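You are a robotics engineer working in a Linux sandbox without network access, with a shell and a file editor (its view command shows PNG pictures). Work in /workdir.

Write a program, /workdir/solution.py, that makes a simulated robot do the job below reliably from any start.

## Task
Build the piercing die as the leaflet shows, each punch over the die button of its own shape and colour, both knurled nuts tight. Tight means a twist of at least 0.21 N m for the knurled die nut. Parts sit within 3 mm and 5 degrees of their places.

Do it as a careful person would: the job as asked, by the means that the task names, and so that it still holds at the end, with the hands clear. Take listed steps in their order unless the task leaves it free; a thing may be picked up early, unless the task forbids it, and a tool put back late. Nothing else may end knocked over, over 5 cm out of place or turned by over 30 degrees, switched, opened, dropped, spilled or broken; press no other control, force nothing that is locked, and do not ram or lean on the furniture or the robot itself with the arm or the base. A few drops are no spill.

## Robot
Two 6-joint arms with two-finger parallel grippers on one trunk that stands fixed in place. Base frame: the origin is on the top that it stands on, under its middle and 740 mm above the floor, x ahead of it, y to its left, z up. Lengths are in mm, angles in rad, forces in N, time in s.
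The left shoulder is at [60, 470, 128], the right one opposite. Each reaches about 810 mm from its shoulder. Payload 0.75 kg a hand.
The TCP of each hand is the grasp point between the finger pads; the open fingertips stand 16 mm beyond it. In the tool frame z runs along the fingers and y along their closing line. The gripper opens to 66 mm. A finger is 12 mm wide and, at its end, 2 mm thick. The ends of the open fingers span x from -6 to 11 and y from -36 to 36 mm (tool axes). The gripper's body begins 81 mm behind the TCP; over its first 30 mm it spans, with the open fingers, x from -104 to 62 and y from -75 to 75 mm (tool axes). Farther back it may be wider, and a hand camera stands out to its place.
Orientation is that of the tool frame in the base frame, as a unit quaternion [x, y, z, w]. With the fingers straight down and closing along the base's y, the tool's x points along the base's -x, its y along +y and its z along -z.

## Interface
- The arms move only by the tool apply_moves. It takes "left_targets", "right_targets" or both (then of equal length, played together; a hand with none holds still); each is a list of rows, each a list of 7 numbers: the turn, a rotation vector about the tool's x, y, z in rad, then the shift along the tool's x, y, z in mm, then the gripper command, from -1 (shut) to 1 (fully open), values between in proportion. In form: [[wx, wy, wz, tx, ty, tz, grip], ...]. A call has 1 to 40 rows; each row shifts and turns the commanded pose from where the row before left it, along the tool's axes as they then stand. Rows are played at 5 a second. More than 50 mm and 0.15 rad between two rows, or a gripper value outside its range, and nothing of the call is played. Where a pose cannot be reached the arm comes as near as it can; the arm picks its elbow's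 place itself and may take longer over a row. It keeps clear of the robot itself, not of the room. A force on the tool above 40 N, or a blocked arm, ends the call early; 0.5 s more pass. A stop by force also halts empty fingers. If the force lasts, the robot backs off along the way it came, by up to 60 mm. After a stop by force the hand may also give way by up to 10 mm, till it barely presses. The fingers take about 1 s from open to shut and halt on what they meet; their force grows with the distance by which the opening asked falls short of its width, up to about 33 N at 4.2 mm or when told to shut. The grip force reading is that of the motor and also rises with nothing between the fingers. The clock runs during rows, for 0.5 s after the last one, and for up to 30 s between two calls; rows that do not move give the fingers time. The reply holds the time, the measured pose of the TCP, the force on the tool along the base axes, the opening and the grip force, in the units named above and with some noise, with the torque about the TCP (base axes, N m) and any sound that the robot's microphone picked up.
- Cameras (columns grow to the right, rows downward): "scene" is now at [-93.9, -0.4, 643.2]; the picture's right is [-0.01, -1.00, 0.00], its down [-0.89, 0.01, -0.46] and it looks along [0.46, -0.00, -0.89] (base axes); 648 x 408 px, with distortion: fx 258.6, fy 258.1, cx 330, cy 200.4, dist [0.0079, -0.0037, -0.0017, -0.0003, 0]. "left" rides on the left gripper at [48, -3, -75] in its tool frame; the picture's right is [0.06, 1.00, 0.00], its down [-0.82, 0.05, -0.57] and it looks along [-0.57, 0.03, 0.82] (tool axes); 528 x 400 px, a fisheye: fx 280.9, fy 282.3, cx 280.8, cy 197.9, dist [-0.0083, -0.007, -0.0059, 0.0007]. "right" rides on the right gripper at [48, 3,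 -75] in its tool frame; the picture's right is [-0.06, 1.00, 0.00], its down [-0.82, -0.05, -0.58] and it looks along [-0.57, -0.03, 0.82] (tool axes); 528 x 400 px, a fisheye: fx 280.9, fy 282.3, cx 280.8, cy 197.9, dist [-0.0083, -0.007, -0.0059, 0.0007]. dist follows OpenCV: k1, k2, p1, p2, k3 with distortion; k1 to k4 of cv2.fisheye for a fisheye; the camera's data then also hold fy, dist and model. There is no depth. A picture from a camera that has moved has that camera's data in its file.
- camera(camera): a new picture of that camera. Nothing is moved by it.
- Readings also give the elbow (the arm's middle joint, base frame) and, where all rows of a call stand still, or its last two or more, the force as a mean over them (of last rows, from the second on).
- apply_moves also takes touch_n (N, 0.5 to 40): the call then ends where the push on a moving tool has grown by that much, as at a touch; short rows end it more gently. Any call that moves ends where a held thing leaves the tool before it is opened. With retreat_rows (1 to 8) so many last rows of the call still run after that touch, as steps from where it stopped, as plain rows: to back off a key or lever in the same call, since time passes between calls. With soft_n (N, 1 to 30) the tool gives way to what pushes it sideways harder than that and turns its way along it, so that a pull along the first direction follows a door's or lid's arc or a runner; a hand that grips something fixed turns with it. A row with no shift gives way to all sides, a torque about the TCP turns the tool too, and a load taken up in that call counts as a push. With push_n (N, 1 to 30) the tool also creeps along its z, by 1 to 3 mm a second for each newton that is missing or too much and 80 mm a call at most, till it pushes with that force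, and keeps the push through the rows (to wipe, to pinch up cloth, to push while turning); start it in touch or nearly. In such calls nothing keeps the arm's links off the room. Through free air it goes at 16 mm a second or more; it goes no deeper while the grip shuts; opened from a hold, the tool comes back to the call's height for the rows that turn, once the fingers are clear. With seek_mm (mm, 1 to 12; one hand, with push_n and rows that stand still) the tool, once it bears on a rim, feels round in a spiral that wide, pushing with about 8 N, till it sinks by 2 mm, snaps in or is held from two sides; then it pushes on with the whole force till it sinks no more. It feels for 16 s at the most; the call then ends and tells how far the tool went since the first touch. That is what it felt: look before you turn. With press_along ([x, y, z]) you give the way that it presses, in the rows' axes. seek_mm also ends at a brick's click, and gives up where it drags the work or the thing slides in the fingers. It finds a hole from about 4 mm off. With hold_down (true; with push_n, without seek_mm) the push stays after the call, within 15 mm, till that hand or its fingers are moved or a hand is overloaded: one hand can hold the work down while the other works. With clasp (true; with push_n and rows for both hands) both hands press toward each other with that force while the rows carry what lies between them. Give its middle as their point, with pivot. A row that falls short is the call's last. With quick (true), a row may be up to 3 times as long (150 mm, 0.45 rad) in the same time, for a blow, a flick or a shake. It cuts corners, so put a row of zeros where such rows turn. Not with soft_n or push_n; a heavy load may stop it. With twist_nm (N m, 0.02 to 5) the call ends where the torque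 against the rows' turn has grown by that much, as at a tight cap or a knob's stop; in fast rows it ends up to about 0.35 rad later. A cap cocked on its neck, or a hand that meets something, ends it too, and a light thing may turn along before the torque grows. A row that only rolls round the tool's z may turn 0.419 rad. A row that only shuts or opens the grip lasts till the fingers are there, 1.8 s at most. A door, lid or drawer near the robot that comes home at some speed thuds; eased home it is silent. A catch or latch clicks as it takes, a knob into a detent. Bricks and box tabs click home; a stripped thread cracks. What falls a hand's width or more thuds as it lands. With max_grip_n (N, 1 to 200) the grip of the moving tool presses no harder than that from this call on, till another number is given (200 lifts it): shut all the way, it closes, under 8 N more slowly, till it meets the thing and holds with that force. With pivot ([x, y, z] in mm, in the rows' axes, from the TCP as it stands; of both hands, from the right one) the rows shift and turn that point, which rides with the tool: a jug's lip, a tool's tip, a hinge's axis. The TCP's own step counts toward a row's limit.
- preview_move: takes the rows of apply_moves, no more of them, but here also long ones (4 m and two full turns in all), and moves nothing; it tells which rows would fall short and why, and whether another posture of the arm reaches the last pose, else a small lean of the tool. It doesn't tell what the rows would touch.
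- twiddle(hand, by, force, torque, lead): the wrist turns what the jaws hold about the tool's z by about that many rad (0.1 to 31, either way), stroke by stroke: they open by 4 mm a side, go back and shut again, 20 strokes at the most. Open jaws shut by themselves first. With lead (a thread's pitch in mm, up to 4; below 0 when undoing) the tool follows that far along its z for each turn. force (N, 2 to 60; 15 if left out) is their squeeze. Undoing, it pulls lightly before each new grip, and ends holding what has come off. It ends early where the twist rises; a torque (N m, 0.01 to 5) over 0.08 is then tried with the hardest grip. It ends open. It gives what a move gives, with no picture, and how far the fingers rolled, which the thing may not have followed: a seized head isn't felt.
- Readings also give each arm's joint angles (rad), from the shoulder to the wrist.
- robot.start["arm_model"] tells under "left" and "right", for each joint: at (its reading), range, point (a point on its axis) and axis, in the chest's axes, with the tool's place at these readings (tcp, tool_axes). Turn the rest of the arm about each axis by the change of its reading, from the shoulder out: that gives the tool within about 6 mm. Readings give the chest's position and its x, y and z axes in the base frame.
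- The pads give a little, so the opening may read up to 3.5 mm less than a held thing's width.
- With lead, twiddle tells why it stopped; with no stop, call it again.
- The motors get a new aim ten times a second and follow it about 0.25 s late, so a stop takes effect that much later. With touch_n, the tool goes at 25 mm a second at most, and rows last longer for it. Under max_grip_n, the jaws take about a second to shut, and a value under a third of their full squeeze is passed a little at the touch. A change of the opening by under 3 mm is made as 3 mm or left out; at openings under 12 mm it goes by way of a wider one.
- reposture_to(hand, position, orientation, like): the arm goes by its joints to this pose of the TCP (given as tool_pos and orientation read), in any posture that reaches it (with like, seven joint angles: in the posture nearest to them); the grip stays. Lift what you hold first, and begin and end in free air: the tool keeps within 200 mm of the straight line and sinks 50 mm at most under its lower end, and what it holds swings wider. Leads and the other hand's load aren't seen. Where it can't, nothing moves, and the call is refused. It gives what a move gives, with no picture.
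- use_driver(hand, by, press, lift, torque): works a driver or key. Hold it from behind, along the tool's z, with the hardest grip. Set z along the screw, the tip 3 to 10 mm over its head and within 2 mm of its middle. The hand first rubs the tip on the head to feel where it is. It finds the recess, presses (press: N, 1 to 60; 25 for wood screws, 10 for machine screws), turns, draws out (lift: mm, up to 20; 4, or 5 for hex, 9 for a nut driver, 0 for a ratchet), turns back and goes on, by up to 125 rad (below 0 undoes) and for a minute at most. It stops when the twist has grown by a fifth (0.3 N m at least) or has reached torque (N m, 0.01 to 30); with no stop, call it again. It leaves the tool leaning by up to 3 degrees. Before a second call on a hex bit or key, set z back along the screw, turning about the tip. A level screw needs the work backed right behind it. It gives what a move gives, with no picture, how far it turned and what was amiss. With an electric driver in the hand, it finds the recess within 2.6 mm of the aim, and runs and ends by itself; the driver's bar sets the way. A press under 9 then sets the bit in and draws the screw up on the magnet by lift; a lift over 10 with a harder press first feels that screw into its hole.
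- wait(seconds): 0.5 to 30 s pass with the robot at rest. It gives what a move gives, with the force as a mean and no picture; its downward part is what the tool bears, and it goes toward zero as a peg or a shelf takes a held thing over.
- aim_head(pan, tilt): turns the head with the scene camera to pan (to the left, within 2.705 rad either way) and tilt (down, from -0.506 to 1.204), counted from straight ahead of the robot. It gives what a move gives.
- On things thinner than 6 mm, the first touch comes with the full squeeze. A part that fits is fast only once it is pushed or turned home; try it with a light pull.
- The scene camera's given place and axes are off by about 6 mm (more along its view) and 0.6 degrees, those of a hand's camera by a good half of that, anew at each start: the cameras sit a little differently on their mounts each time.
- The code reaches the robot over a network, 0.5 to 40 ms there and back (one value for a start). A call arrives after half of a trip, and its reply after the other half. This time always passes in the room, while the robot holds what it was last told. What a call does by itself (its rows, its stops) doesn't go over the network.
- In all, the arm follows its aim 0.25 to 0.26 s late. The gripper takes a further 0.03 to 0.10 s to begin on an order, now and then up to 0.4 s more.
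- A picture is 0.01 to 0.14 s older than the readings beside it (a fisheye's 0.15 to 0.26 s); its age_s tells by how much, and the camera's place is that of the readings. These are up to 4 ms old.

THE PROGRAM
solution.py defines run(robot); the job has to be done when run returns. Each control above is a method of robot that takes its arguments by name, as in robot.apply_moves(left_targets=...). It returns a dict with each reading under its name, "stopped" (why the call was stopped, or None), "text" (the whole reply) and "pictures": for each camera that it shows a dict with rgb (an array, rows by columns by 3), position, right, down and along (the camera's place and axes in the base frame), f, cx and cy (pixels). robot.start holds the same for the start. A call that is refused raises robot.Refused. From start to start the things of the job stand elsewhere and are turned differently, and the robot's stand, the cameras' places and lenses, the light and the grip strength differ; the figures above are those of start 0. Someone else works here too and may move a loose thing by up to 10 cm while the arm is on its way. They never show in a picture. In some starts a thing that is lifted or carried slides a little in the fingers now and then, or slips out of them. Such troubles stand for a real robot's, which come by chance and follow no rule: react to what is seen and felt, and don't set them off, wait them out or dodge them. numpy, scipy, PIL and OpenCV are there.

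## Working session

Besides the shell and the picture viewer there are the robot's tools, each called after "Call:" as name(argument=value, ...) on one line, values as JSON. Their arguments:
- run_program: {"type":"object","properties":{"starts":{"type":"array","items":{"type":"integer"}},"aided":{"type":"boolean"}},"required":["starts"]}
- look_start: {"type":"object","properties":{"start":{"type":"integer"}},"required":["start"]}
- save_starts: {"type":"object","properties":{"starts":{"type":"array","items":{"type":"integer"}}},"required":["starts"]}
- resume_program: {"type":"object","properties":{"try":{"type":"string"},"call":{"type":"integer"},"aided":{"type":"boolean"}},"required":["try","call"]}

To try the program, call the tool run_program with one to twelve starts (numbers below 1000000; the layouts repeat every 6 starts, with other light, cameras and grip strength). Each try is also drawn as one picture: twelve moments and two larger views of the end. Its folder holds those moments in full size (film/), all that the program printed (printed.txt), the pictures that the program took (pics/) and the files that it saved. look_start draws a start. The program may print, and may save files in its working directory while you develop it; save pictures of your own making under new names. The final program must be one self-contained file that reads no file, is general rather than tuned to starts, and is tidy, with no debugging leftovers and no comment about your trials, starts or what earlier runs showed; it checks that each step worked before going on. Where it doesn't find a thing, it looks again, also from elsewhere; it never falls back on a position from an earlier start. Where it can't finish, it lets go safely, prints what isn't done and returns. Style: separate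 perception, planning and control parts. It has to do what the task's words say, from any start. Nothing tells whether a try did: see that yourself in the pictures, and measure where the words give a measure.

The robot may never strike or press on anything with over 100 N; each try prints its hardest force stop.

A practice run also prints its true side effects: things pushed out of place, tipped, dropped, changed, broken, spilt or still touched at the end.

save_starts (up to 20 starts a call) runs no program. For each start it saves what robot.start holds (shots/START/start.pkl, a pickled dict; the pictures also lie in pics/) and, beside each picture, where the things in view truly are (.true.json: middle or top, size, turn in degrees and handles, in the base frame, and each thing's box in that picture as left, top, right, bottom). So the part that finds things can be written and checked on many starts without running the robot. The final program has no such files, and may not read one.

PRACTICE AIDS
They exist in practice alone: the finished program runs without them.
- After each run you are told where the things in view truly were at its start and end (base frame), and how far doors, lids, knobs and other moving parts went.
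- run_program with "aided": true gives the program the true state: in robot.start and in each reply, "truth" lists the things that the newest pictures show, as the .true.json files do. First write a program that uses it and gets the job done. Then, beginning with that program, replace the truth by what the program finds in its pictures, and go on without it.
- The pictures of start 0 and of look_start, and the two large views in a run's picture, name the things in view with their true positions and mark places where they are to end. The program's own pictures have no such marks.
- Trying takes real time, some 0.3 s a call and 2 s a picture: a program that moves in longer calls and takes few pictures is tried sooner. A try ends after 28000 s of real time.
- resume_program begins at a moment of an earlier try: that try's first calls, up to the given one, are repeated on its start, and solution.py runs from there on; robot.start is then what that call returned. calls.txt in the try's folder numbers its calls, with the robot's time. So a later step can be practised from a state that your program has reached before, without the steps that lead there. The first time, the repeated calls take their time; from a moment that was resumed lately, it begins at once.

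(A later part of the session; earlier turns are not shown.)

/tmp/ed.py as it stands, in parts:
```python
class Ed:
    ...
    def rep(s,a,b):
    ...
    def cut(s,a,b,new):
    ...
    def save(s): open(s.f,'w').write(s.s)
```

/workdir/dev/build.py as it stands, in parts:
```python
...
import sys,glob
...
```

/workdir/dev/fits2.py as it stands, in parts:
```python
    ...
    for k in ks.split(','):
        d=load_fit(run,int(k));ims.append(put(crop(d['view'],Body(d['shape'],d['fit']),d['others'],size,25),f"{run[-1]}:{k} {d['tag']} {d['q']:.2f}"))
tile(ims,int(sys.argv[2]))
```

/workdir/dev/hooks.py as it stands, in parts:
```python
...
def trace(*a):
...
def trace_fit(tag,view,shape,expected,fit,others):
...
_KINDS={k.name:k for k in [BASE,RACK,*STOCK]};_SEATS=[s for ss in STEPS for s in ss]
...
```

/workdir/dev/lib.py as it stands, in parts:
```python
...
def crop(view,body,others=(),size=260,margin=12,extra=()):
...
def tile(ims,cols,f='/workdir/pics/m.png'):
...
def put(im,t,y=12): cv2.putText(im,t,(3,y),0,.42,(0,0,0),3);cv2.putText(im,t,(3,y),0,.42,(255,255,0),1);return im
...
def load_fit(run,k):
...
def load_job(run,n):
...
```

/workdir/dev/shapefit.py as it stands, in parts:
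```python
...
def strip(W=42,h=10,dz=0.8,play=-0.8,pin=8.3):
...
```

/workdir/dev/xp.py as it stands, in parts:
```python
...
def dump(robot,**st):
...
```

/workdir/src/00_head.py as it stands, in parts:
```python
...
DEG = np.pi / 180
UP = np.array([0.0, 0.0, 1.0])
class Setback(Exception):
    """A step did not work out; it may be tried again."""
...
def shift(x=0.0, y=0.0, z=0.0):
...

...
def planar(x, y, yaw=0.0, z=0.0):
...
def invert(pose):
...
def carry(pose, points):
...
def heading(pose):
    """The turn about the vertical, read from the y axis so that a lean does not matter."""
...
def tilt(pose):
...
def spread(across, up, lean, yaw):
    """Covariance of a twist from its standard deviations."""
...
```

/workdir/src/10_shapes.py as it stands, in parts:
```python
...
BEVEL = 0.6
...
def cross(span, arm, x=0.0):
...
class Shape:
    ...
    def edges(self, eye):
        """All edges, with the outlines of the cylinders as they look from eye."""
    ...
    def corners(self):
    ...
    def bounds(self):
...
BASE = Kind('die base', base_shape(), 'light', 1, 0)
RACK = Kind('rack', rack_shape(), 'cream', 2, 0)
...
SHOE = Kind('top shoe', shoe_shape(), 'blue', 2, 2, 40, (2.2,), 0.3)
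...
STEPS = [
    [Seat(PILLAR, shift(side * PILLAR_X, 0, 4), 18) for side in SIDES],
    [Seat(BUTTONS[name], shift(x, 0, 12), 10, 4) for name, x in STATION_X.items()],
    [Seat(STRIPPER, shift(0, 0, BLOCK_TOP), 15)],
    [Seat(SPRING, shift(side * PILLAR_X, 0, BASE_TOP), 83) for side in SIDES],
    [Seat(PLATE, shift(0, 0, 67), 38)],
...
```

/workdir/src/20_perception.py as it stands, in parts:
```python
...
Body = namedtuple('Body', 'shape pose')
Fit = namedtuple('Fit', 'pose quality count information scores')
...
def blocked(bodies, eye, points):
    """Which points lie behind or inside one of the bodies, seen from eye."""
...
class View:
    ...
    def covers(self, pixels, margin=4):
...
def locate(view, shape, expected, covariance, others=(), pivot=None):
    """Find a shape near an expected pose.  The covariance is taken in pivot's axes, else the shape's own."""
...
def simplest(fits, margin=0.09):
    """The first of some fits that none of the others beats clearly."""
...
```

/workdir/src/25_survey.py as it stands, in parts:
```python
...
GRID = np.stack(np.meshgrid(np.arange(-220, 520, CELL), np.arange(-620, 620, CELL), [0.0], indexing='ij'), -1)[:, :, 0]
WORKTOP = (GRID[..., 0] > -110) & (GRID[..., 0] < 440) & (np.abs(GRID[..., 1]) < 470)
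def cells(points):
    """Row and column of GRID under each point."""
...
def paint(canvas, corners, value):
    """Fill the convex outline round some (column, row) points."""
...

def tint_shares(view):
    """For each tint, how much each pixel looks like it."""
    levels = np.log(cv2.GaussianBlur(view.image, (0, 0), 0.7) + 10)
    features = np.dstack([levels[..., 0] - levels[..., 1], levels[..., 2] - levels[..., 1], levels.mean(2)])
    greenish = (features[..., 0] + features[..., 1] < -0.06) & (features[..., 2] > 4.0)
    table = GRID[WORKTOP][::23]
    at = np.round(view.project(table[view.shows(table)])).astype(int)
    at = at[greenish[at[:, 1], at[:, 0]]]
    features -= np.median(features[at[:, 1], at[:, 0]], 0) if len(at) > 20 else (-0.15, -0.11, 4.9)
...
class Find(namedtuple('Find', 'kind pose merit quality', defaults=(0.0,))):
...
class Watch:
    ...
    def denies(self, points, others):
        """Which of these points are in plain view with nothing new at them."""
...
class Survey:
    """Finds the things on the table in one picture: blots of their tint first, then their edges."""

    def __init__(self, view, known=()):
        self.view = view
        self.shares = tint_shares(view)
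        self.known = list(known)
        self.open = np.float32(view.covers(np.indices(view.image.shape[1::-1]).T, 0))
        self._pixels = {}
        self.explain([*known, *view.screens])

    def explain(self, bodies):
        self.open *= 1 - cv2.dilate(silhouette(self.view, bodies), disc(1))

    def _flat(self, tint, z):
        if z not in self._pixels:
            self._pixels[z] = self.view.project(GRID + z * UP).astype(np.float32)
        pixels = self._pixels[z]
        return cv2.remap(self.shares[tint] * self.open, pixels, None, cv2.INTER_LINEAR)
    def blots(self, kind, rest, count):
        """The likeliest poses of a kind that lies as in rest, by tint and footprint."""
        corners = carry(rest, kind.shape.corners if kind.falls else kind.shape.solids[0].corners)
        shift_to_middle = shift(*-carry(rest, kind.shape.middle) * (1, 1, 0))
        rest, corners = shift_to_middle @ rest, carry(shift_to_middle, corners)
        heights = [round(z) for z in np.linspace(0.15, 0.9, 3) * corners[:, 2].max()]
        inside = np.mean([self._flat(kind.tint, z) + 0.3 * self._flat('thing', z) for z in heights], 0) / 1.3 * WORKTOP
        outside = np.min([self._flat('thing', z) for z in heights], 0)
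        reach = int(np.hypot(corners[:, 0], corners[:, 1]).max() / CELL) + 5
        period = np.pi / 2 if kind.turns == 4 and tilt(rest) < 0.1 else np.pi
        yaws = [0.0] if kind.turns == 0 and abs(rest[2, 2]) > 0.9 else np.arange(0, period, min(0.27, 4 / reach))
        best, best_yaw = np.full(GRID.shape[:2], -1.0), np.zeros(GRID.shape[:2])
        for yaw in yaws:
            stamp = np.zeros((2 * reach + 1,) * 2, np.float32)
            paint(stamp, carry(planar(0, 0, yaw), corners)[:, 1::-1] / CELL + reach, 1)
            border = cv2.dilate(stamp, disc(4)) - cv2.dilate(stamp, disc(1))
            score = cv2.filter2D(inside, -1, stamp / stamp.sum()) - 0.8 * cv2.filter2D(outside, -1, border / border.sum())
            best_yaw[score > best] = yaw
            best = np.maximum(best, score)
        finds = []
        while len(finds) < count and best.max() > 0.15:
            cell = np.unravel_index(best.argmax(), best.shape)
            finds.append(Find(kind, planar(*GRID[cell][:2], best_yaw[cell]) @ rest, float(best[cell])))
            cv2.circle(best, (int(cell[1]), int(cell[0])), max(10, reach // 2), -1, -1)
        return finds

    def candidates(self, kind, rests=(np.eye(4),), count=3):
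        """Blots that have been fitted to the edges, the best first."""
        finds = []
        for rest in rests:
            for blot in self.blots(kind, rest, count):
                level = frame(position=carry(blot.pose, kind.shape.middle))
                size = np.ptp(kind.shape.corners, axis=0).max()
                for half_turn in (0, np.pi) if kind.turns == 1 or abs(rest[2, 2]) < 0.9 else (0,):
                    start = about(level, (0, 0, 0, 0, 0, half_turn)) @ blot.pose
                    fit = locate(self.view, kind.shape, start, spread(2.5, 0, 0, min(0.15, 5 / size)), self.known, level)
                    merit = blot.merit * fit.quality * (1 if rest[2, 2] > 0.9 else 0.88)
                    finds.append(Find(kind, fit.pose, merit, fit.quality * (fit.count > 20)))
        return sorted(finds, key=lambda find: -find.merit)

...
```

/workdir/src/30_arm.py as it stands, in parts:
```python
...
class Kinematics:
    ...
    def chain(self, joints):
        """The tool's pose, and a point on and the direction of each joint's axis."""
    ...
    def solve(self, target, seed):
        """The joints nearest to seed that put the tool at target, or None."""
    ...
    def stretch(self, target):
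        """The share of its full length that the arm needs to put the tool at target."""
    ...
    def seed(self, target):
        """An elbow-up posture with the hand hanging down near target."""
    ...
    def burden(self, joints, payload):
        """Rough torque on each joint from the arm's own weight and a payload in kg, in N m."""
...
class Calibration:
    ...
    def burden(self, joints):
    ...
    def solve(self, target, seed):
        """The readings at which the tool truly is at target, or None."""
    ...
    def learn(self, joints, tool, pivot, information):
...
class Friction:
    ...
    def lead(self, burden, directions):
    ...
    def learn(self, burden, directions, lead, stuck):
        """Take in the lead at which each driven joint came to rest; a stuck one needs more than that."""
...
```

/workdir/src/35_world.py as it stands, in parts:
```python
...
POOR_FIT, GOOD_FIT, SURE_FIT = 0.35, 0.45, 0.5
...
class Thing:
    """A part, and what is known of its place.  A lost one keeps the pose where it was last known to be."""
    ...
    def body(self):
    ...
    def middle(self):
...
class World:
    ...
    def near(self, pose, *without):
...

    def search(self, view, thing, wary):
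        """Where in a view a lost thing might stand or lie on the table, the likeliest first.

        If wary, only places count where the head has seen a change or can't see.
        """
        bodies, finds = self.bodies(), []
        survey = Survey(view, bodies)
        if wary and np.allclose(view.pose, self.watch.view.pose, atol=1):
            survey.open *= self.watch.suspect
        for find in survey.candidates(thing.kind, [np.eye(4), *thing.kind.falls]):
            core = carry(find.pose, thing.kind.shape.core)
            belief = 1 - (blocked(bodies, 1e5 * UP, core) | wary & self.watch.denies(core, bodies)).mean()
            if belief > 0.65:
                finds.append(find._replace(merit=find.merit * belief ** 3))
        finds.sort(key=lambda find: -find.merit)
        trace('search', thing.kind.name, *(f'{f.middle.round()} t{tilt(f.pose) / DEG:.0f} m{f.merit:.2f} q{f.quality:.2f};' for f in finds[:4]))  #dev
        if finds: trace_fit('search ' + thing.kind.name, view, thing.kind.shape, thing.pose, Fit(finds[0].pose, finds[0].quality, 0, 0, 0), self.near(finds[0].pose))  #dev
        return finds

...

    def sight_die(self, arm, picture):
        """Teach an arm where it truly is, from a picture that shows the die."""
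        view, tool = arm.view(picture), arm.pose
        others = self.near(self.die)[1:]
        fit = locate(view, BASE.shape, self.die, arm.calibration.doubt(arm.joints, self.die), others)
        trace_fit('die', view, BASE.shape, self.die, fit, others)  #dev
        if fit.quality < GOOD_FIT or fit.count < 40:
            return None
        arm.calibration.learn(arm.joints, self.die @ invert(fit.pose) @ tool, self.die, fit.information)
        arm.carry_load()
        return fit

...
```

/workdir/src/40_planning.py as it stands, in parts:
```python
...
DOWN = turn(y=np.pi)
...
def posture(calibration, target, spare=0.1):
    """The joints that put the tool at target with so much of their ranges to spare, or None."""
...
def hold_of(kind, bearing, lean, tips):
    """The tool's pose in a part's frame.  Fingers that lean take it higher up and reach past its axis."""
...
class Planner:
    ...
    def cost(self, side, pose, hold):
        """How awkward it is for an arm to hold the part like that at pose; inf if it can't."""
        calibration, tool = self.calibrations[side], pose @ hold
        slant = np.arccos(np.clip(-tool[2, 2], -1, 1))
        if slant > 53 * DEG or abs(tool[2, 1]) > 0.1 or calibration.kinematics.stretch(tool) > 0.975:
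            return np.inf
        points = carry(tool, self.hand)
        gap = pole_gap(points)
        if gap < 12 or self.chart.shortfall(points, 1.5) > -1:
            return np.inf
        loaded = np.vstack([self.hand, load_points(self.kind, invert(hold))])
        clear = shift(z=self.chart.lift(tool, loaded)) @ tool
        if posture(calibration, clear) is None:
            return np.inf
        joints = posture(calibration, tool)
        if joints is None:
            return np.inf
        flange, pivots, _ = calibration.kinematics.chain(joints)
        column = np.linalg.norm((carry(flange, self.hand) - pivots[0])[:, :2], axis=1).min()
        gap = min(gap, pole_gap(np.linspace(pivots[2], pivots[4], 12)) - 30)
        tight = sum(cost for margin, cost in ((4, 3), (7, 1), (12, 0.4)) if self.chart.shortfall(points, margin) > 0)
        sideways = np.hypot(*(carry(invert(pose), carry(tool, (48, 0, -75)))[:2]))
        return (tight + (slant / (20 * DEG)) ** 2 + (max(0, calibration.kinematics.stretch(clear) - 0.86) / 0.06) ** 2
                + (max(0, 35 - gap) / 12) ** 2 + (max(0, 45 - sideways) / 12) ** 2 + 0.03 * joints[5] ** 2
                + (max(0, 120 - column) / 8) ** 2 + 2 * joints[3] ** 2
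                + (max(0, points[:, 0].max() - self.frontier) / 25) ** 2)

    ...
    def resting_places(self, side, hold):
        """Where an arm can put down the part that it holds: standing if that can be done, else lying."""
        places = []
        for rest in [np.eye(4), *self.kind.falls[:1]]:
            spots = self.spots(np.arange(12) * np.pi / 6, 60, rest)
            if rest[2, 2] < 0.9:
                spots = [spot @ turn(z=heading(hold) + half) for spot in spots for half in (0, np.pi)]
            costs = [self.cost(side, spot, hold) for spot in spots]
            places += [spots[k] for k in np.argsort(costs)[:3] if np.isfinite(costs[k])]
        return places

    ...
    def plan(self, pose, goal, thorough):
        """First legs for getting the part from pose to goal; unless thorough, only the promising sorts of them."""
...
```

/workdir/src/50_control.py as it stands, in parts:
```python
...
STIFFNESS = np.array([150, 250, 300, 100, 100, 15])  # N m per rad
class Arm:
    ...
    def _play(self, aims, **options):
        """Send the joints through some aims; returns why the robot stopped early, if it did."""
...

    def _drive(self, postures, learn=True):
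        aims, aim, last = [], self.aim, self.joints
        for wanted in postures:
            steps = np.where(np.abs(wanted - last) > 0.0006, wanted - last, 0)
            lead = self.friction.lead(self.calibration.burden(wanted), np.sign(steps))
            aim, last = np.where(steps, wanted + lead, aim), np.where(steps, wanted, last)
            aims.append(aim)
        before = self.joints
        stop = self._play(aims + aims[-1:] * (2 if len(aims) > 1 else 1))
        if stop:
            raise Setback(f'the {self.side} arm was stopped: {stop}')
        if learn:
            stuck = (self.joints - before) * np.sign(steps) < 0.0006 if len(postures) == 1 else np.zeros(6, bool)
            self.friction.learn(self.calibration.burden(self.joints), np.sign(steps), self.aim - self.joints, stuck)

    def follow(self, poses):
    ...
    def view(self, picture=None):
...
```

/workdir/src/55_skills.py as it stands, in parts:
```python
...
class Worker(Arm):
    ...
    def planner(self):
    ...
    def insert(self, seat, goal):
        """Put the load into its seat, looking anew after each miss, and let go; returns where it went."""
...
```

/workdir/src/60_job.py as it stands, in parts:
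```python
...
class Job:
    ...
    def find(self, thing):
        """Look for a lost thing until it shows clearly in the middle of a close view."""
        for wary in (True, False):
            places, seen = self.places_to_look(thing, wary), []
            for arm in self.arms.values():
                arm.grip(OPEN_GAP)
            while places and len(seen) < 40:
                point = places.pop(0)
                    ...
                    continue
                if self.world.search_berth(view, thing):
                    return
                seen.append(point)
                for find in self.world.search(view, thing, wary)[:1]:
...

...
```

```bash
cd /workdir && cat > /tmp/f2.py <<'E'
import sys;sys.path.insert(0,'/workdir/dev')
from lib import *
import re,glob
rows=[]
for run in ['025_start17','025_start18','025_start20','026_start19','026_start21','026_start22','026_start23']:
    cks=sorted(int(f.split('_')[-1][:-4]) for f in glob.glob(f'runs/{run}/ck_*.pkl'));job=load_job(run,cks[-1])
    side=None;kind=None;tool=None
    for l in open(f'runs/{run}/log.txt'):
        m=re.match(r'\d+ leg (.*?) (left|right)',l)
        if m: side=m[2];kind=_KINDS[m[1]] if False else m[1];tool=None;held=False
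        m=re.match(r'\d+ fit#(\d+) held',l)
        if m and side:
            d=pickle.load(open(f'runs/{run}/dbg/{int(m[1]):04d}.pkl','rb'));tool=d['screens'][0][1];n0=d['n']
        if 'CHECKPOINT' in l or 'HOME' in l: tool=None
        m=re.match(r'(\d+) +(trim|lined|glide -4|down|sunk).* lead \[(.*?)\] F \[(.*?)\]',l)
        if m and tool is not None and m[2] in('trim','lined','glide -4'):
            a=job.arms[side];j=a.calibration.solve(tool,a.kinematics.seed(tool))
            if j is None: continue
            pose,pts,ax=a.kinematics.chain(j);J=np.vstack([np.cross(ax,pose[:3,3]-pts).T/1000,ax.T])
            rows.append(dict(run=run,side=side,kind=kind,j=j,J=J,st=a.kinematics.stretch(tool),lead=np.array(m[3].split(),float),F=np.array(m[4].split(),float),b=a.kinematics.burden(j,0),visit=(run,n0),tag=m[2]))
pickle.dump(rows,open('/tmp/rows.pkl','wb'));print(len(rows))
from scipy.optimize import least_squares
def model(p,R):
    K=p[:6]*1e-3;out=[]
    for r in R:
        tau=K*(r['lead']-p[6:12]-p[12:18]*r['b']);J=r['J']*np.r_[1,1,1,[p[19]]*3][:,None]
        out.append(np.linalg.solve(J@J.T+p[18]**2*np.eye(6),J@tau)[:3])
    return np.array(out)
for run in ['025_start17','025_start20','026_start22','026_start23']:
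  for side in('left','right'):
    R=[r for r in rows if r['run']==run and r['side']==side];F=np.array([r['F'] for r in R])
    p0=np.r_[STIFFNESS,np.zeros(12),0.03,1];sig=np.r_[100,100,100,50,50,10,[20]*6,[5]*6,.1,1]
    s=least_squares(lambda p:np.r_[(-model(p,R)-F).ravel()/1.5,(p-p0)/sig],p0,loss='soft_l1')
    print(run,side,len(R),'K',s.x[:6].round(),'l0',s.x[6:12].round(),'lb',s.x[12:18].round(1),'lam',s.x[18:].round(3),'rms',np.std(-model(s.x,R)-F,0).round(1),F.std(0).round(1))
E
python3 /tmp/f2.py
```

```text
2220
025_start17 left 234 K [  21.  102.  167.  -32. -100.    9.] l0 [ 2. 22. 23.  0. 11. -8.] lb [-0.  -5.5 -7.6  0.3 10.2  0. ] lam [0.02 1.16] rms [1.9 7.7 3.3] [ 2.5 10.   5.4]
025_start17 right 80 K [106. 180. 325.  93. 118.  15.] l0 [ -7.  24. 112.  12.  29.   0.] lb [  0.   -1.4 -30.7  -0.1  -0.5  -0. ] lam [0.01 0.  ] rms [1.5 5.4 3.1] [2.  7.6 5.1]
025_start20 left 319 K [ 87. 167. 190.  42. -34. -20.] l0 [-0.  2. 33. -5.  8. -1.] lb [  0.   -2.7 -10.3   0.    3.7  -0. ] lam [0.08 1.11] rms [1.8 6.8 3. ] [2.2 8.5 5.4]
025_start20 right 58 K [  80.  105.  201.  101. -148.    2.] l0 [ -1.   1.   9.  -2. -12.   1.] lb [ 0.  -0.4 -1.1  0.1 -1.9 -0. ] lam [0. 1.] rms [1.7 7.1 3.8] [ 3.3 12.8  5. ]
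026_start22 left 245 K [139. 228. 287. 121. 173.  14.] l0 [  7.  31. -72.  -4.  13.   5.] lb [-0.  -5.7 19.9 -0.2 -1.   0. ] lam [0.31 0.  ] rms [2.2 6.4 3.3] [2.5 7.4 5.7]
026_start22 right 100 K [ 146. -130.  445.   33.   78.   16.] l0 [-6. 96. 41. 56.  7. 54.] lb [ -0.  -12.9 -10.2  -2.    4.3  -0. ] lam [0.35 0.  ] rms [3.1 7.7 5.3] [3.3 8.4 5.6]
026_start23 left 231 K [ 67. 169. 176.  33. -67.  13.] l0 [   4.   95.  197.    8. -266.    7.] lb [  0.   -2.8 -44.2  -0.3  -5.5   0. ] lam [0. 0.] rms [2.2 9.1 3.8] [ 2.4 10.2  5.6]
026_start23 right 60 K [ 14. 176. 604.  60. -48.  -3.] l0 [ 19. -15.  25. -10. -16.  -3.] lb [ 0.   3.  -6.3  0.  -0.3  0. ] lam [0.34 0.  ] rms [1.8 4.9 2.6] [2.1 5.5 5.4]
```

```bash
cd /workdir && cat > /tmp/f3.py <<'E'
import pickle,numpy as np
np.set_printoptions(precision=2,suppress=True,linewidth=200)
rows=pickle.load(open('/tmp/rows.pkl','rb'))
# implied joint torque (position part only) against lead
for run,side in (('026_start22','right'),('025_start20','left')):
    R=[r for r in rows if r['run']==run and r['side']==side]
    last=None;n=0
    for r in R:
        if r['st']<0.85: continue
        if r['visit']!=last: print(run,r['kind'],r['j'],round(r['st'],2));last=r['visit'];n=0
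        n+=1
        if n<8: print('    ',r['tag'][:5],r['lead'].astype(int),r['F'].astype(int),(r['J'][:3].T@r['F'])[:3])
        if r is R[-1]: break
    print()
E
python3 /tmp/f3.py | head -75
```

```text
026_start22 spring [1.19 0.54 1.28 0.88 0.89 1.81] 0.86
     trim [ -3 -12   2  30   0  -9] [ -9 -16  -3] [3.63 1.36 4.85]
     trim [ -3 -11   2  20   0  -1] [-4 -8 -1] [1.52 0.39 2.2 ]
     trim [ -3 -11   2  18   0   4] [-2 -4  1] [ 0.76 -0.69  0.52]
     trim [ -3 -13  -1  28   2 -11] [ -6 -16  -2] [1.85 0.79 4.24]
     trim [ -4 -13   1  22   7 -10] [ -7 -18  -3] [2.23 1.34 5.08]
     trim [ -3 -13   5  24   2  -8] [ -7 -15  -1] [2.55 0.21 3.74]
     trim [ -3 -13   5  19   2  -4] [ -5 -12   0] [ 1.68 -0.3   2.64]
026_start22 punch plate [ 1.37  0.5   1.2   0.03  1.26 -0.19] 0.88
     trim [ -3 -24 -15  19   6  -4] [-1  0 -5] [0.52 2.65 1.72]
     trim [ -3 -24 -15  13  -5  -4] [-1 -6 -5] [-0.07  2.64  3.09]
     trim [ -9 -24 -15  19  -2 -12] [-2 -7 -6] [0.36 3.16 3.7 ]
     trim [ -3 -24 -13  20   0  -9] [ 1  1 -2] [-0.42  1.06  0.39]
     trim [ -4 -24 -12  21   3  -7] [ 1  7 -1] [ 0.16  0.54 -1.32]
     trim [ -6 -24 -12  19   8   0] [-1 -6 -8] [-0.07  4.22  4.09]
     trim [ -6 -24 -12  25   7  -5] [ -2 -12  -9] [-0.13  4.74  5.85]
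026_start22 top shoe [ 1.28  0.56  1.04  0.04  1.38 -0.29] 0.92
     glide [ -2 -22   2   0 -11   2] [1 2 0] [-0.23  0.04 -0.45]
     glide [ -1 -22  -1   0  -5   2] [2 3 0] [-0.61  0.07 -0.7 ]
     glide [ -1 -22  -4   0  -5   2] [1 3 0] [-0.09  0.06 -0.64]
     glide [ -1 -22  -4   0  -7   2] [1 3 0] [-0.09  0.06 -0.64]
     glide [ -1 -17 -12   2   5   2] [-2 -9 -5] [-0.26  2.53  3.54]
     glide [ -1 -21   5   3 -13   2] [2 3 1] [-0.61 -0.47 -1.03]
     glide [  1 -21  -8   5   1  -2] [ -3 -10  -6] [0.12 3.05 4.12]

025_start20 pillar [1.4  0.65 1.04 0.   1.25 0.14] 0.9
     trim [ -3 -10 -15  13   3  -4] [0 2 1] [-0.19 -0.51  0.12]
     trim [ -3 -10 -14  14  -4  -6] [-4 21 -4] [0.19 2.89 6.3 ]
     trim [ -1 -11 -12  13  -3  -4] [-5 26 -5] [0.26 3.61 7.82]
     trim [ -3 -10 -12  15  -1  -6] [-5 26 -5] [0.26 3.61 7.82]
     trim [ -3 -10 -10  20  -8  -2] [-3 13  0] [0.41 0.39 3.09]
     trim [ -1 -10  -9  20  -7  -4] [-1 10  0] [-0.42  0.29  2.32]
     trim [ -2 -10  -9  19  -5 -10] [-1  8  1] [-0.22 -0.33  1.53]
025_start20 spring [ 1.4   0.48  1.16 -0.02  1.13  0.14] 0.87
     trim [ -1 -17  -5  -4  -5   0] [-2 10 -3] [0.14 1.38 3.23]
     trim [ -1 -17  -4  -5  -2   0] [-2 13 -3] [-0.15  1.28  3.85]
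     trim [  3 -17  -4  -5  -2   0] [ 1 -1  2] [-0.46 -1.09 -0.98]
     trim [  0 -17  -6  -2  -5   0] [-1  4  0] [ 0.17 -0.13  0.85]
     trim [  0 -16  -6  -7  -5   0] [-1  3  1] [ 0.27 -0.66  0.28]
     lined [  0 -17  -6  -1  -5   0] [1 0 2] [-0.55 -1.12 -0.78]
     glide [ -3 -45  -4   0 -10  -2] [  4 -26   3] [ 0.29 -0.88 -6.58]
025_start20 diamond punch [1.36 0.43 1.24 0.02 1.43 0.09] 0.86
     trim [  1 -13 -12  -2   4   1] [-2  2  0] [ 0.76 -0.04  0.55]
     trim [  1 -13 -12  -2   6   6] [ 0 -4  2] [ 0.39 -0.9  -1.51]
     trim [  1 -13 -12  -2   7   3] [ 0  1 -1] [-0.1   0.47  0.53]
     trim [  1 -13  -9  -1  -3   3] [-4 19 -6] [0.03 2.57 6.3 ]
     trim [  1 -13  -9   1  -8   7] [-2 14 -3] [-0.43  1.21  4.16]
     trim [  7 -13  -9  -3  -3   8] [-1  5 -2] [-0.02  0.88  1.78]
     lined [  2 -13 -12   1   1   4] [-4 13 -4] [0.62 1.71 4.34]
```

```bash
cd /workdir && cat > /tmp/v.py <<'E'
import sys;sys.path.insert(0,'/workdir/dev')
from lib import *
job=load_job('026_start22',1405);w=job.world
a=job.arms['right']
def amp(tool,m):
    j=posture(a.calibration,tool)
    if j is None: return None
    pose,pts,ax=a.kinematics.chain(j)
    J=np.vstack([np.cross(ax,pose[:3,3]-pts).T/1000,ax.T]);W=np.linalg.inv(J.T)[:3]
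    b=a.kinematics.burden(j,m);a.calibration.payload=m;band=(a.friction.lead(b,np.ones(6))-a.friction.lead(b,np.zeros(6)))*STIFFNESS
    return round(a.kinematics.stretch(tool),3),round(np.linalg.norm(W[:,1]*band[1]-W[:,2]*band[2]),1)
seat=STEPS[6][0]
for lean in (0,10,20,30,40):
    out=[]
    for b in (0,12):
        h=hold_of(SHOE,b,lean*DEG,2.2)
        for s in (shift(45,0,46),shift(0,0,31),shift(0,0,0)):
            out.append(amp(s@w.die@seat.place@h,.3))
    print(lean,out)
# costs of the shoe's legs
t=[t for t in w.things if t.kind is SHOE][0];t.pose=planar(237.3,-263.3,102.8*DEG);t.lost=False
p=job.planner(t)
for l in p.plan(t.pose,w.die@seat.place,True)[:10]: print(l.side,l.final,round(l.cost,2),round(tilt(l.hold@DOWN)/DEG),amp(shift(45,0,46)@l.goal@l.hold,.3) if l.final else '')
E
python3 /tmp/v.py
```

```text
0 [(np.float64(0.96), np.float64(84.8)), (np.float64(0.934), np.float64(68.0)), (np.float64(0.916), np.float64(61.2)), (np.float64(0.97), np.float64(99.7)), (np.float64(0.944), np.float64(76.3)), (np.float64(0.927), np.float64(67.4))]
10 [(np.float64(0.904), np.float64(57.7)), (np.float64(0.876), np.float64(51.5)), (np.float64(0.858), np.float64(48.4)), None, None, (np.float64(0.983), np.float64(130.6))]
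20 [(np.float64(0.846), np.float64(47.1)), (np.float64(0.817), np.float64(43.6)), (np.float64(0.798), np.float64(41.8)), None, None, None]
30 [(np.float64(0.787), np.float64(41.3)), (np.float64(0.757), np.float64(38.9)), (np.float64(0.738), np.float64(37.7)), None, None, None]
40 [(np.float64(0.73), np.float64(37.7)), (np.float64(0.699), np.float64(35.9)), (np.float64(0.681), np.float64(35.0)), None, None, None]
right True 0.93 10 (np.float64(0.914), np.float64(62.8))
right True 1.0 10 (np.float64(0.914), np.float64(62.8))
right True 2.0 0 (np.float64(0.96), np.float64(84.6))
right True 2.13 0 (np.float64(0.96), np.float64(84.6))
right True 2.34 20 (np.float64(0.856), np.float64(50.1))
right True 2.68 20 (np.float64(0.856), np.float64(50.1))
right True 4.9 10 (np.float64(0.904), np.float64(57.7))
right True 4.99 30 (np.float64(0.798), np.float64(43.4))
right True 5.07 10 (np.float64(0.904), np.float64(57.7))
right True 6.23 30 (np.float64(0.798), np.float64(43.4))
```

```bash
cd /workdir && cat > /tmp/f3.py <<'E'
import pickle,numpy as np
from collections import defaultdict
np.set_printoptions(precision=2,suppress=True,linewidth=200)
rows=pickle.load(open('/tmp/rows.pkl','rb'))
V=defaultdict(list)
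for r in rows: V[r['visit'],r['kind']].append(r)
pts=[]
for (v,k),R in V.items():
    m=max(np.linalg.norm(r['F']) for r in R);pts.append((R[0]['st'],m,k in('punch plate','top shoe'),len(R)))
pts=np.array(pts,float)
for lo in np.arange(0.45,0.98,0.04):
    s=(pts[:,0]>=lo)&(pts[:,0]<lo+.04)
    for h in (0,1):
        x=np.sort(pts[s&(pts[:,2]==h),1])
        if len(x): print(round(lo,2),'heavy' if h else 'light',len(x),x[-4:].round())
E
python3 /tmp/f3.py
```

```text
0.45 light 5 [13. 14. 15. 18.]
0.49 light 6 [13. 13. 15. 16.]
0.53 light 3 [12. 12. 14.]
0.57 light 6 [12. 13. 14. 16.]
0.61 light 2 [16. 18.]
0.65 light 3 [11. 14. 19.]
0.69 light 14 [16. 16. 17. 22.]
0.73 light 9 [18. 19. 20. 20.]
0.77 light 11 [21. 21. 21. 23.]
0.77 heavy 5 [22. 24. 25. 25.]
0.81 light 18 [23. 25. 25. 26.]
0.81 heavy 2 [25. 25.]
0.85 light 22 [26. 26. 28. 29.]
0.85 heavy 5 [28. 28. 29. 32.]
0.89 light 15 [30. 30. 31. 32.]
0.89 heavy 1 [12.]
0.93 light 3 [14. 22. 26.]
0.93 heavy 1 [33.]
```

```bash
cd /workdir && cat dev/ed.py && grep -n "learn=\|_drive(" src/*.py && python3 - <<'E'
import sys;sys.path.insert(0,'dev')
from ed import Ed
e=Ed('40_planning.py')
e.rep("""            costs = [self.cost(side, spot, hold) for spot in spots]
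""","""            costs = [self.cost(side, shift(z=4) @ spot, hold) for spot in spots]
""")
e.rep("""        return (tight + (slant / (20 * DEG)) ** 2 + (max(0, calibration.kinematics.stretch(clear) - 0.86) / 0.06) ** 2
""","""        strain = calibration.kinematics.stretch(clear) + 0.2 * self.kind.mass
        return (tight + (slant / (20 * DEG)) ** 2 + (max(0, strain - 0.87) / 0.06) ** 2
""")
e.save()
e=Ed('50_control.py')
s=e.s if hasattr(e,'s') else None
e.rep('''    def _drive(self, postures, learn=True):
        aims, aim, last = [], self.aim, self.joints
        for wanted in postures:
            steps = np.where(np.abs(wanted - last) > 0.0006, wanted - last, 0)
            lead = self.friction.lead(self.calibration.burden(wanted), np.sign(steps))
            aim, last = np.where(steps, wanted + lead, aim), np.where(steps, wanted, last)
            aims.append(aim)
        before = self.joints
        stop = self._play(aims + aims[-1:] * (2 if len(aims) > 1 else 1))
        if stop:
            raise Setback(f'the {self.side} arm was stopped: {stop}')
        if learn:
            stuck = (self.joints - before) * np.sign(steps) < 0.0006 if len(postures) == 1 else np.zeros(6, bool)
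            self.friction.learn(self.calibration.burden(self.joints), np.sign(steps), self.aim - self.joints, stuck)
''','''    def _drive(self, postures, restarts=4):
        """Lead the joints through some postures.

        The friction of an outstretched arm can read as a force that stops it in free air; then it starts again.
        """
        aims, aim, last = [], self.aim, self.joints
        for wanted in postures:
            steps = np.where(np.abs(wanted - last) > 0.0006, wanted - last, 0)
            lead = self.friction.lead(self.calibration.burden(wanted), np.sign(steps))
            aim, last = np.where(steps, wanted + lead, aim), np.where(steps, wanted, last)
            aims.append(aim)
        before = self.joints
        stop = self._play(aims + aims[-1:] * (2 if len(aims) > 1 else 1))
        if not stop:
            stuck = (self.joints - before) * np.sign(steps) < 0.0006 if len(postures) == 1 else np.zeros(6, bool)
            self.friction.learn(self.calibration.burden(self.joints), np.sign(steps), self.aim - self.joints, stuck)
        elif restarts and 'force on the tool' in stop and self.kinematics.stretch(self.pose) > 0.8:
            self._drive(postures[np.abs(postures - self.joints).max(1).argmin():], restarts - 1)
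        else:
            raise Setback(f'the {self.side} arm was stopped: {stop}')
''')
e.save()
E
python3 dev/lg.py 026_start23 1000 1068 | cut -c1-170 | grep -v "fit#.* die \|preview" | head -40
```

```text
class Ed:
    def __init__(s,f): s.f='/workdir/src/'+f;s.s=open(s.f).read()
    def rep(s,a,b):
        assert s.s.count(a)==1,(s.s.count(a),a)
        s.s=s.s.replace(a,b);return s
    def cut(s,a,b,new):
        i=s.s.index(a);j=s.s.index(b,i) if b else len(s.s)
        s.s=s.s[:i]+new+s.s[j:];return s
    def save(s): open(s.f,'w').write(s.s)
src/50_control.py:107:    def _drive(self, postures, learn=True):
src/50_control.py:127:        self._drive([np.array([np.interp(at, range(count + 1), column) for column in zip(*postures)]) for at in stations])
src/50_control.py:153:            self._drive([self.joints + steps])
1001 SETBACK the cross punch has slipped out of the fingers 
1004 CHECKPOINT fitting the cross punch robot 1150s real 1461s 
1008 TRUE [([237.0, 167.0, 42.0], 90.0, 90)] die [161.5 -44.7 0 0 0 -89.8] 
1009 search cross punch 
1014 fit#170 berth cross punch 0.31 107 [-2.1 -2.8 0 0 0 0.2] 
1014 search cross punch 
1017 fit#172 berth cross punch 0.27 103 [-3.2 -0.7 0 0 -0.3 0] 
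1017 search cross punch 
1020 fit#174 berth cross punch 0.0 0 [0 0 0 0 0 0] 
1020 search cross punch 
1023 fit#176 berth cross punch 0.47 72 [-4.1 -6.5 0 0.7 0 -0.1] 
1023 search cross punch 
1026 fit#178 berth cross punch 0.41 86 [-5.2 7 -0.1 -0.5 -0.3 0] 
1026 search cross punch 
1029 fit#180 berth cross punch 0.0 0 [10.5 0.5 0.1 -0.2 0.7 0] 
1029 search cross punch 
1032 fit#182 berth cross punch 0.0 0 [0 0 0 0 0 0] 
1032 search cross punch 
1035 fit#184 berth cross punch 0.4 159 [0.9 7.5 -0.1 -0.5 0.1 0] 
1035 search cross punch 
1040 fit#186 berth cross punch 0.32 165 [-3.6 -1.4 0 0 -0.4 0] 
1040 search cross punch 
1043 fit#188 berth cross punch 0.0 0 [0 0 0 0 0 0] 
1043 search cross punch 
1048 fit#190 berth cross punch 0.0 0 [0 0 0 0 0 0] 
1048 search cross punch 
1051 fit#192 berth cross punch 0.0 0 [0 0 0 0 0 0] 
1051 search cross punch 
1056 fit#194 berth cross punch 0.44 171 [4 3.8 0 -0.3 0.1 0.1] 
1056 search cross punch 
1061 FOUND cross punch [227 146 30] 0 [226.9 146.1 5 0 0 89.1] 
1064 leg cross punch left final 3.0 [226.9 143.9 64.5 15.5 -15.8 88.1] 
1068 fit#197 cross punch 0.33 125 [3.5 0.6 0 0 0 0] 
1068 SETBACK the cross punch is not where it was 
```

```bash
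cd /workdir && cat > /tmp/v.py <<'E'
import sys;sys.path.insert(0,'/workdir/dev')
from lib import *
ims=[]
for k in (170,172,176,196):
    d=load_fit('026_start23',k);ims.append(put(crop(d['view'],Body(RACK.shape,[b for b in d['others'] if b.shape is RACK.shape][0].pose@shift(0,0,0)),d['others'],400,10,[Body(d['shape'],d['fit'])]),f"{k} {d['tag']} {d['q']:.2f}"))
tile(ims,4)
E
python3 /tmp/v.py; cat dev/t_lying.py; ls runs/026_start23/pics | grep scene.png | tr '\n' ' '
```

```text
import sys,os,re;sys.path.insert(0,'/workdir/dev')
from lib import *
run=sys.argv[1]
L=open(f'/workdir/runs/{run}/log.txt').read()
prev=None
for n,name in re.findall(r'(\d+) CHECKPOINT (fi?o?u?nd [a-z ]+?) robot',L):
    job=load_job(run,int(n));W=job.world
    if name.startswith('find'): prev=[i for i,t in enumerate(W.things) if t.lost];continue
    t=W.things[prev[0]]
    if t.upright or t.pose[0,3]>800: continue
    stage=next(i for i,ss in enumerate(STEPS) if any(s.kind is t.kind for s in ss))
    seat=next(s for s in STEPS[stage] if s.kind is t.kind)
    for i,ss in enumerate(STEPS[:stage+1]):
        for s in ss:
            if s is seat or (i==stage and ([id(x) for x in ss].index(id(s))>[id(x) for x in ss].index(id(seat)) or s.kind is t.kind)): continue
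            o=next(x for x in W.things if x.kind is s.kind and not x.seat and x is not t);o.seat=s;o.pose=W.die@s.place
    for a in job.arms.values(): a.joints=posture(a.calibration,planar(300,380*a.sign,0,260)@DOWN)
    print(run[-2:],n,t.kind.name,t.middle.round(),round(tilt(t.pose)/DEG),end=': ',flush=True)
    for hop in range(4):
        t0=time.time();job.choose_end(t,seat);leg=job.leg_for(t,seat)
        if not leg: print('NONE',f'{time.time()-t0:.0f}s',end='');break
        sl=lambda p:round(np.degrees(np.arccos(-(p@leg.hold)[2,2])))
        print(leg.side,'final' if leg.final else f'-> {leg.goal[:2,3].round()} t{tilt(leg.goal)/DEG:.0f}',f'c{leg.cost:.1f} slant {sl(t.pose)}/{sl(leg.goal)} {time.time()-t0:.0f}s',end=' | ',flush=True)
        if leg.final: break
        t.pose=leg.goal
    print()
000_scene.png 006_scene.png 1066_scene.png 1067_scene.png 1068_scene.png 1134_scene.png 1135_scene.png 1136_scene.png 1191_scene.png 1192_scene.png 1193_scene.png 1241_scene.png 1242_scene.png 1243_scene.png 1267_scene.png 1268_scene.png 1269_scene.png 1299_scene.png 1300_scene.png 1301_scene.png 
```

View /workdir/pics/m.png

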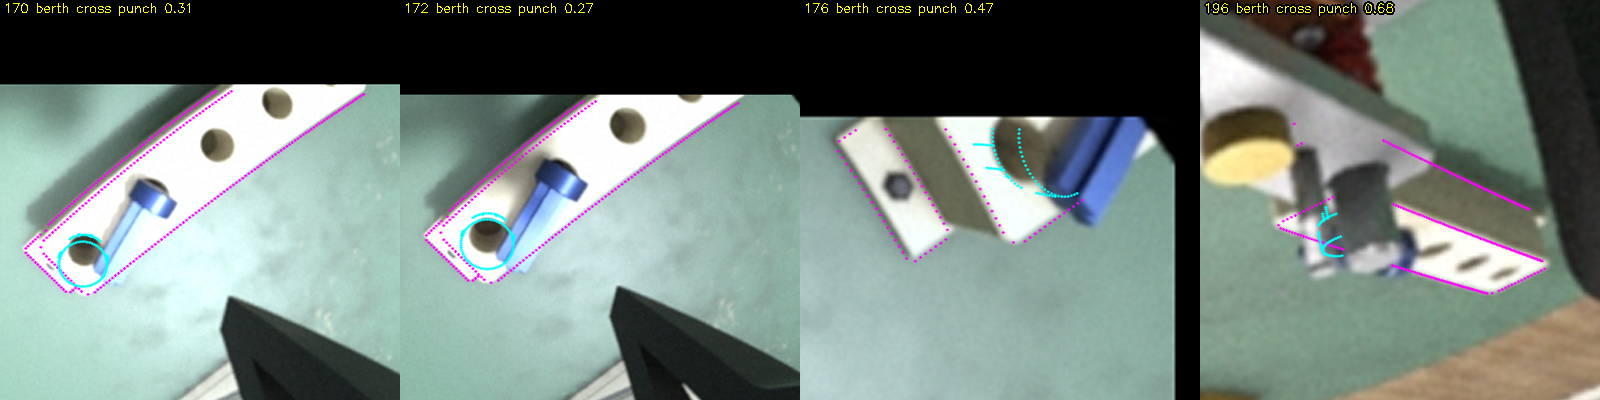

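```bash
cd /workdir && cp -r src /tmp/src_026 && python3 - <<'E'
import sys;sys.path.insert(0,'dev')
from ed import Ed
e=Ed('25_survey.py')
e.rep('''def tint_shares(view):''','''@lru_cache(maxsize=1)
def tint_shares(view):''')
e.rep('''    """Finds the things on the table in one picture: blots of their tint first, then their edges."""

    def __init__(self, view, known=()):
        self.view = view
        self.shares = tint_shares(view)
        self.known = list(known)
        self.open = np.float32(view.covers(np.indices(view.image.shape[1::-1]).T, 0))
        self._pixels = {}
        self.explain([*known, *view.screens])
''','''    """Finds things on the table, or on top of a support, in one picture: blots of their tint, then their edges."""

    def __init__(self, view, known=(), support=None):
        self.view = view
        self.shares = dict(tint_shares(view))
        self.known = list(known)
        self.open = np.float32(view.covers(np.indices(view.image.shape[1::-1]).T, 0))
        self._pixels = {}
        self.ground, self.level = WORKTOP, 0.0
        if support:
            slab = carry(support.pose, support.kind.shape.solids[0].corners)
            self.ground, self.level = np.zeros(WORKTOP.shape, np.uint8), slab[:, 2].max() + BEVEL
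            paint(self.ground, cells(slab)[:, ::-1], 1)
            self.shares['thing'] = self.shares['thing'] * (1 - self.shares[support.kind.tint])
        self.explain([body for body in (*known, *view.screens) if not support or body.pose is not support.pose])
''')
e.rep('''        rest, corners = shift_to_middle @ rest, carry(shift_to_middle, corners)
        heights = [round(z) for z in np.linspace(0.15, 0.9, 3) * corners[:, 2].max()]
        inside = np.mean([self._flat(kind.tint, z) + 0.3 * self._flat('thing', z) for z in heights], 0) / 1.3 * WORKTOP
''','''        rest, corners = shift_to_middle @ rest, carry(shift_to_middle, corners)
        heights = [round(z) for z in self.level + np.linspace(0.15, 0.9, 3) * corners[:, 2].max()]
        inside = np.mean([self._flat(kind.tint, z) + 0.3 * self._flat('thing', z) for z in heights], 0) / 1.3 * self.ground
''')
e.rep('''planar(*GRID[cell][:2], best_yaw[cell]) @ rest''','''planar(*GRID[cell][:2], best_yaw[cell], self.level) @ rest''')
e.rep('''        finds = []
        for rest in rests:
            for blot in self.blots(kind, rest, count):''','''        finds, uneven = [], (1.2, 0.04) if self.level else (0, 0)
        for rest in rests:
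            for blot in self.blots(kind, rest, count):''')
e.rep('''spread(2.5, 0, 0, min(0.15, 5 / size))''','''spread(2.5, *uneven, min(0.15, 5 / size))''')
e.save()
e=Ed('35_world.py')
e.cut('''    def search(self, view, thing, wary):''','''    def sight_die(''','''    def supports(self, thing):
        """The flat things near a small one that it may have fallen on."""
        slabs = [Thing(BASE, self.die), Thing(RACK, self.rack), *(other for other in self.things if other.kind.long and not other.lost)]
        return [slab for slab in slabs if thing.kind.falls
                and (np.abs(carry(invert(slab.pose), thing.middle)) < slab.kind.shape.bounds[1] + (70, 70, 300)).all()]

    def search(self, view, thing, wary):
        """Where in a view a lost thing might stand or lie, the likeliest first.

        If wary, only places count where the head has seen a change or can't see.
        """
        bodies, finds = self.bodies(), self.search_berth(view, thing)
        for support in [None, *self.supports(thing)]:
            survey = Survey(view, bodies, support)
            if wary and np.allclose(view.pose, self.watch.view.pose, atol=1):
                survey.open *= self.watch.suspect
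            for find in survey.candidates(thing.kind, [np.eye(4), *thing.kind.falls], 2 if support else 3):
                core = carry(find.pose, thing.kind.shape.core)
                belief = 1 - (blocked(bodies, 1e5 * UP, core) | wary & self.watch.denies(core, bodies)).mean()
                if belief > 0.65:
                    finds.append(find._replace(merit=find.merit * belief ** 3 * (0.7 if support else 1)))
        finds.sort(key=lambda find: -find.merit)
        trace('search', thing.kind.name, *(f'{f.middle.round()} t{tilt(f.pose) / DEG:.0f} m{f.merit:.2f} q{f.quality:.2f};' for f in finds[:4]))  #dev
        if finds: trace_fit('search ' + thing.kind.name, view, thing.kind.shape, thing.pose, Fit(finds[0].pose, finds[0].quality, 0, 0, 0), self.near(finds[0].pose))  #dev
        return finds

    def search_berth(self, view, thing):
        """A find of a lost thing in the berth that it was last at, as a list of one or none."""
        berth = self.berth(thing)
        if not berth:
            return []
        shape, place = thing.kind.shape, planar(*berth.place[:2, 3], heading(thing.pose), berth.place[2, 3])
        heights = [(0, 0.3), *((height, 3) for height in np.arange(4, berth.entry + 8, 8))]
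        fit = simplest([locate(view, shape, shift(z=height) @ place, spread(berth.doubt, doubt, 0.02, 0.03), self.near(place))
                        for height, doubt in heights])
        trace_fit('berth ' + thing.kind.name, view, thing.kind.shape, place, fit, self.near(place))  #dev
        x, y, z = carry(fit.pose, shape.middle) - carry(place, shape.middle)
        return [Find(thing.kind, shift(x, y, max(0, z)) @ place, 0.6 * fit.quality, fit.quality)] * (fit.quality > SURE_FIT and fit.count > 20)

    def take_find(self, thing, pose):
        """Count a lost thing as found at pose.  How a standing punch is turned hardly shows, so that is kept."""
        if thing.kind.keyed and thing.upright and tilt(pose) < 0.3:
            pose = planar(*pose[:2, 3], heading(thing.pose), pose[2, 3])
        thing.pose, thing.lost = pose, False

''')
e.save()
e=Ed('60_job.py')
e.rep('''                if self.world.search_berth(view, thing):
                    return
''','')
e.save()
E
cat > dev/t_search.py <<'E'
"""replay the searches of a run: python3 dev/t_search.py RUN [first fit, last fit]"""
import sys,os,re,glob;sys.path.insert(0,'/workdir/dev')
from lib import *
run=sys.argv[1];lo,hi=(int(sys.argv[2]),int(sys.argv[3])) if len(sys.argv)>2 else (0,9999)
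cks=sorted(int(f.split('_')[-1][:-4]) for f in glob.glob(f'/workdir/runs/{run}/ck_*.pkl'));done=set();ims=[]
for l in open(f'/workdir/runs/{run}/log.txt'):
    if ' TRUE ' in l: true=l.strip()[:110]
    m=re.match(r'(\d+) fit#(\d+) (search|berth) ([a-z ]+?) \d',l)
    if not m or not lo<=int(m[2])<=hi or m[1] in done: continue
    done.add(m[1]);job=load_job(run,max(c for c in cks if c<int(m[1])));W=job.world;d=load_fit(run,int(m[2]))
    ts=[t for t in W.things if t.kind.name==m[4] and not t.seat];t=next((t for t in ts if t.lost),ts[0]);t.lost=True
    t0=time.time();fs=W.search(d['view'],t,False)
    print(m[1],m[2],m[4],'scene' if d['view'].image.shape[1]>600 else 'hand ',len(W.supports(t)),f'{time.time()-t0:.0f}s',*(f'{f.middle.round()} t{tilt(f.pose)/DEG:.0f} m{f.merit:.2f} q{f.quality:.2f};' for f in fs[:3]),flush=True)
    if fs: ims.append(put(crop(d['view'],Body(t.kind.shape,fs[0].pose),W.near(fs[0].pose),200,25),f'{m[2]} m{fs[0].merit:.2f} q{fs[0].quality:.2f}'))
if ims: tile(ims,8)
E
python3 dev/t_search.py 026_start23 165 197
```

```text
1014 170 cross punch hand  1 3s [237. 173.  42.] t88 m0.11 q0.57; [237. 173.  42.] t88 m0.11 q0.56; [225. 188.  58.] t3 m0.10 q0.38;
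1017 172 cross punch hand  1 3s [238. 173.  42.] t90 m0.22 q0.69; [238. 173.  41.] t90 m0.22 q0.69; [241. 164.  43.] t84 m0.17 q0.54;
1020 174 cross punch hand  1 1s
1023 176 cross punch hand  1 2s [237. 145.  57.] t3 m0.05 q0.36; [236. 139.  42.] t87 m0.03 q0.27; [242. 136.  43.] t84 m0.03 q0.27;
1026 178 cross punch hand  1 2s [236. 174.  43.] t88 m0.29 q0.66; [236. 175.  42.] t85 m0.26 q0.59; [234. 179.  42.] t88 m0.16 q0.37;
1029 180 cross punch hand  1 1s [339.  42.  25.] t0 m0.04 q0.23; [345.   9.  25.] t0 m0.04 q0.21; [352. -92.  25.] t0 m0.03 q0.17;
1032 182 cross punch hand  1 2s [ 426. -161.   10.] t85 m0.16 q0.35; [ 426. -159.   10.] t86 m0.16 q0.35; [ 426. -158.   10.] t86 m0.15 q0.35;
1035 184 cross punch hand  1 3s [237. 175.  43.] t88 m0.33 q0.78; [237. 175.  42.] t87 m0.31 q0.75; [241. 169.  44.] t84 m0.26 q0.61;
1040 186 cross punch hand  1 3s [235. 174.  43.] t88 m0.32 q0.74; [235. 174.  43.] t89 m0.31 q0.71; [284. 130.  10.] t86 m0.25 q0.55;
1043 188 cross punch hand  1 1s [  50. -155.   25.] t0 m0.00 q0.00; [  60. -188.   25.] t0 m0.00 q0.00; [  90. -290.   25.] t0 m0.00 q0.00;
1048 190 cross punch hand  1 1s
1051 192 cross punch hand  1 2s [ 436. -154.   25.] t0 m0.16 q0.25; [ 428. -140.   10.] t86 m0.13 q0.32; [ 428. -138.   10.] t86 m0.13 q0.31;
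1056 194 cross punch hand  1 3s [234. 174.  43.] t88 m0.29 q0.69; [234. 174.  43.] t86 m0.28 q0.66; [318. 125.  10.] t86 m0.27 q0.54;
1061 196 cross punch hand  1 2s [227. 146.  30.] t0 m0.41 q0.68; [237. 202.  43.] t84 m0.07 q0.69; [238. 201.  43.] t85 m0.07 q0.65;
```

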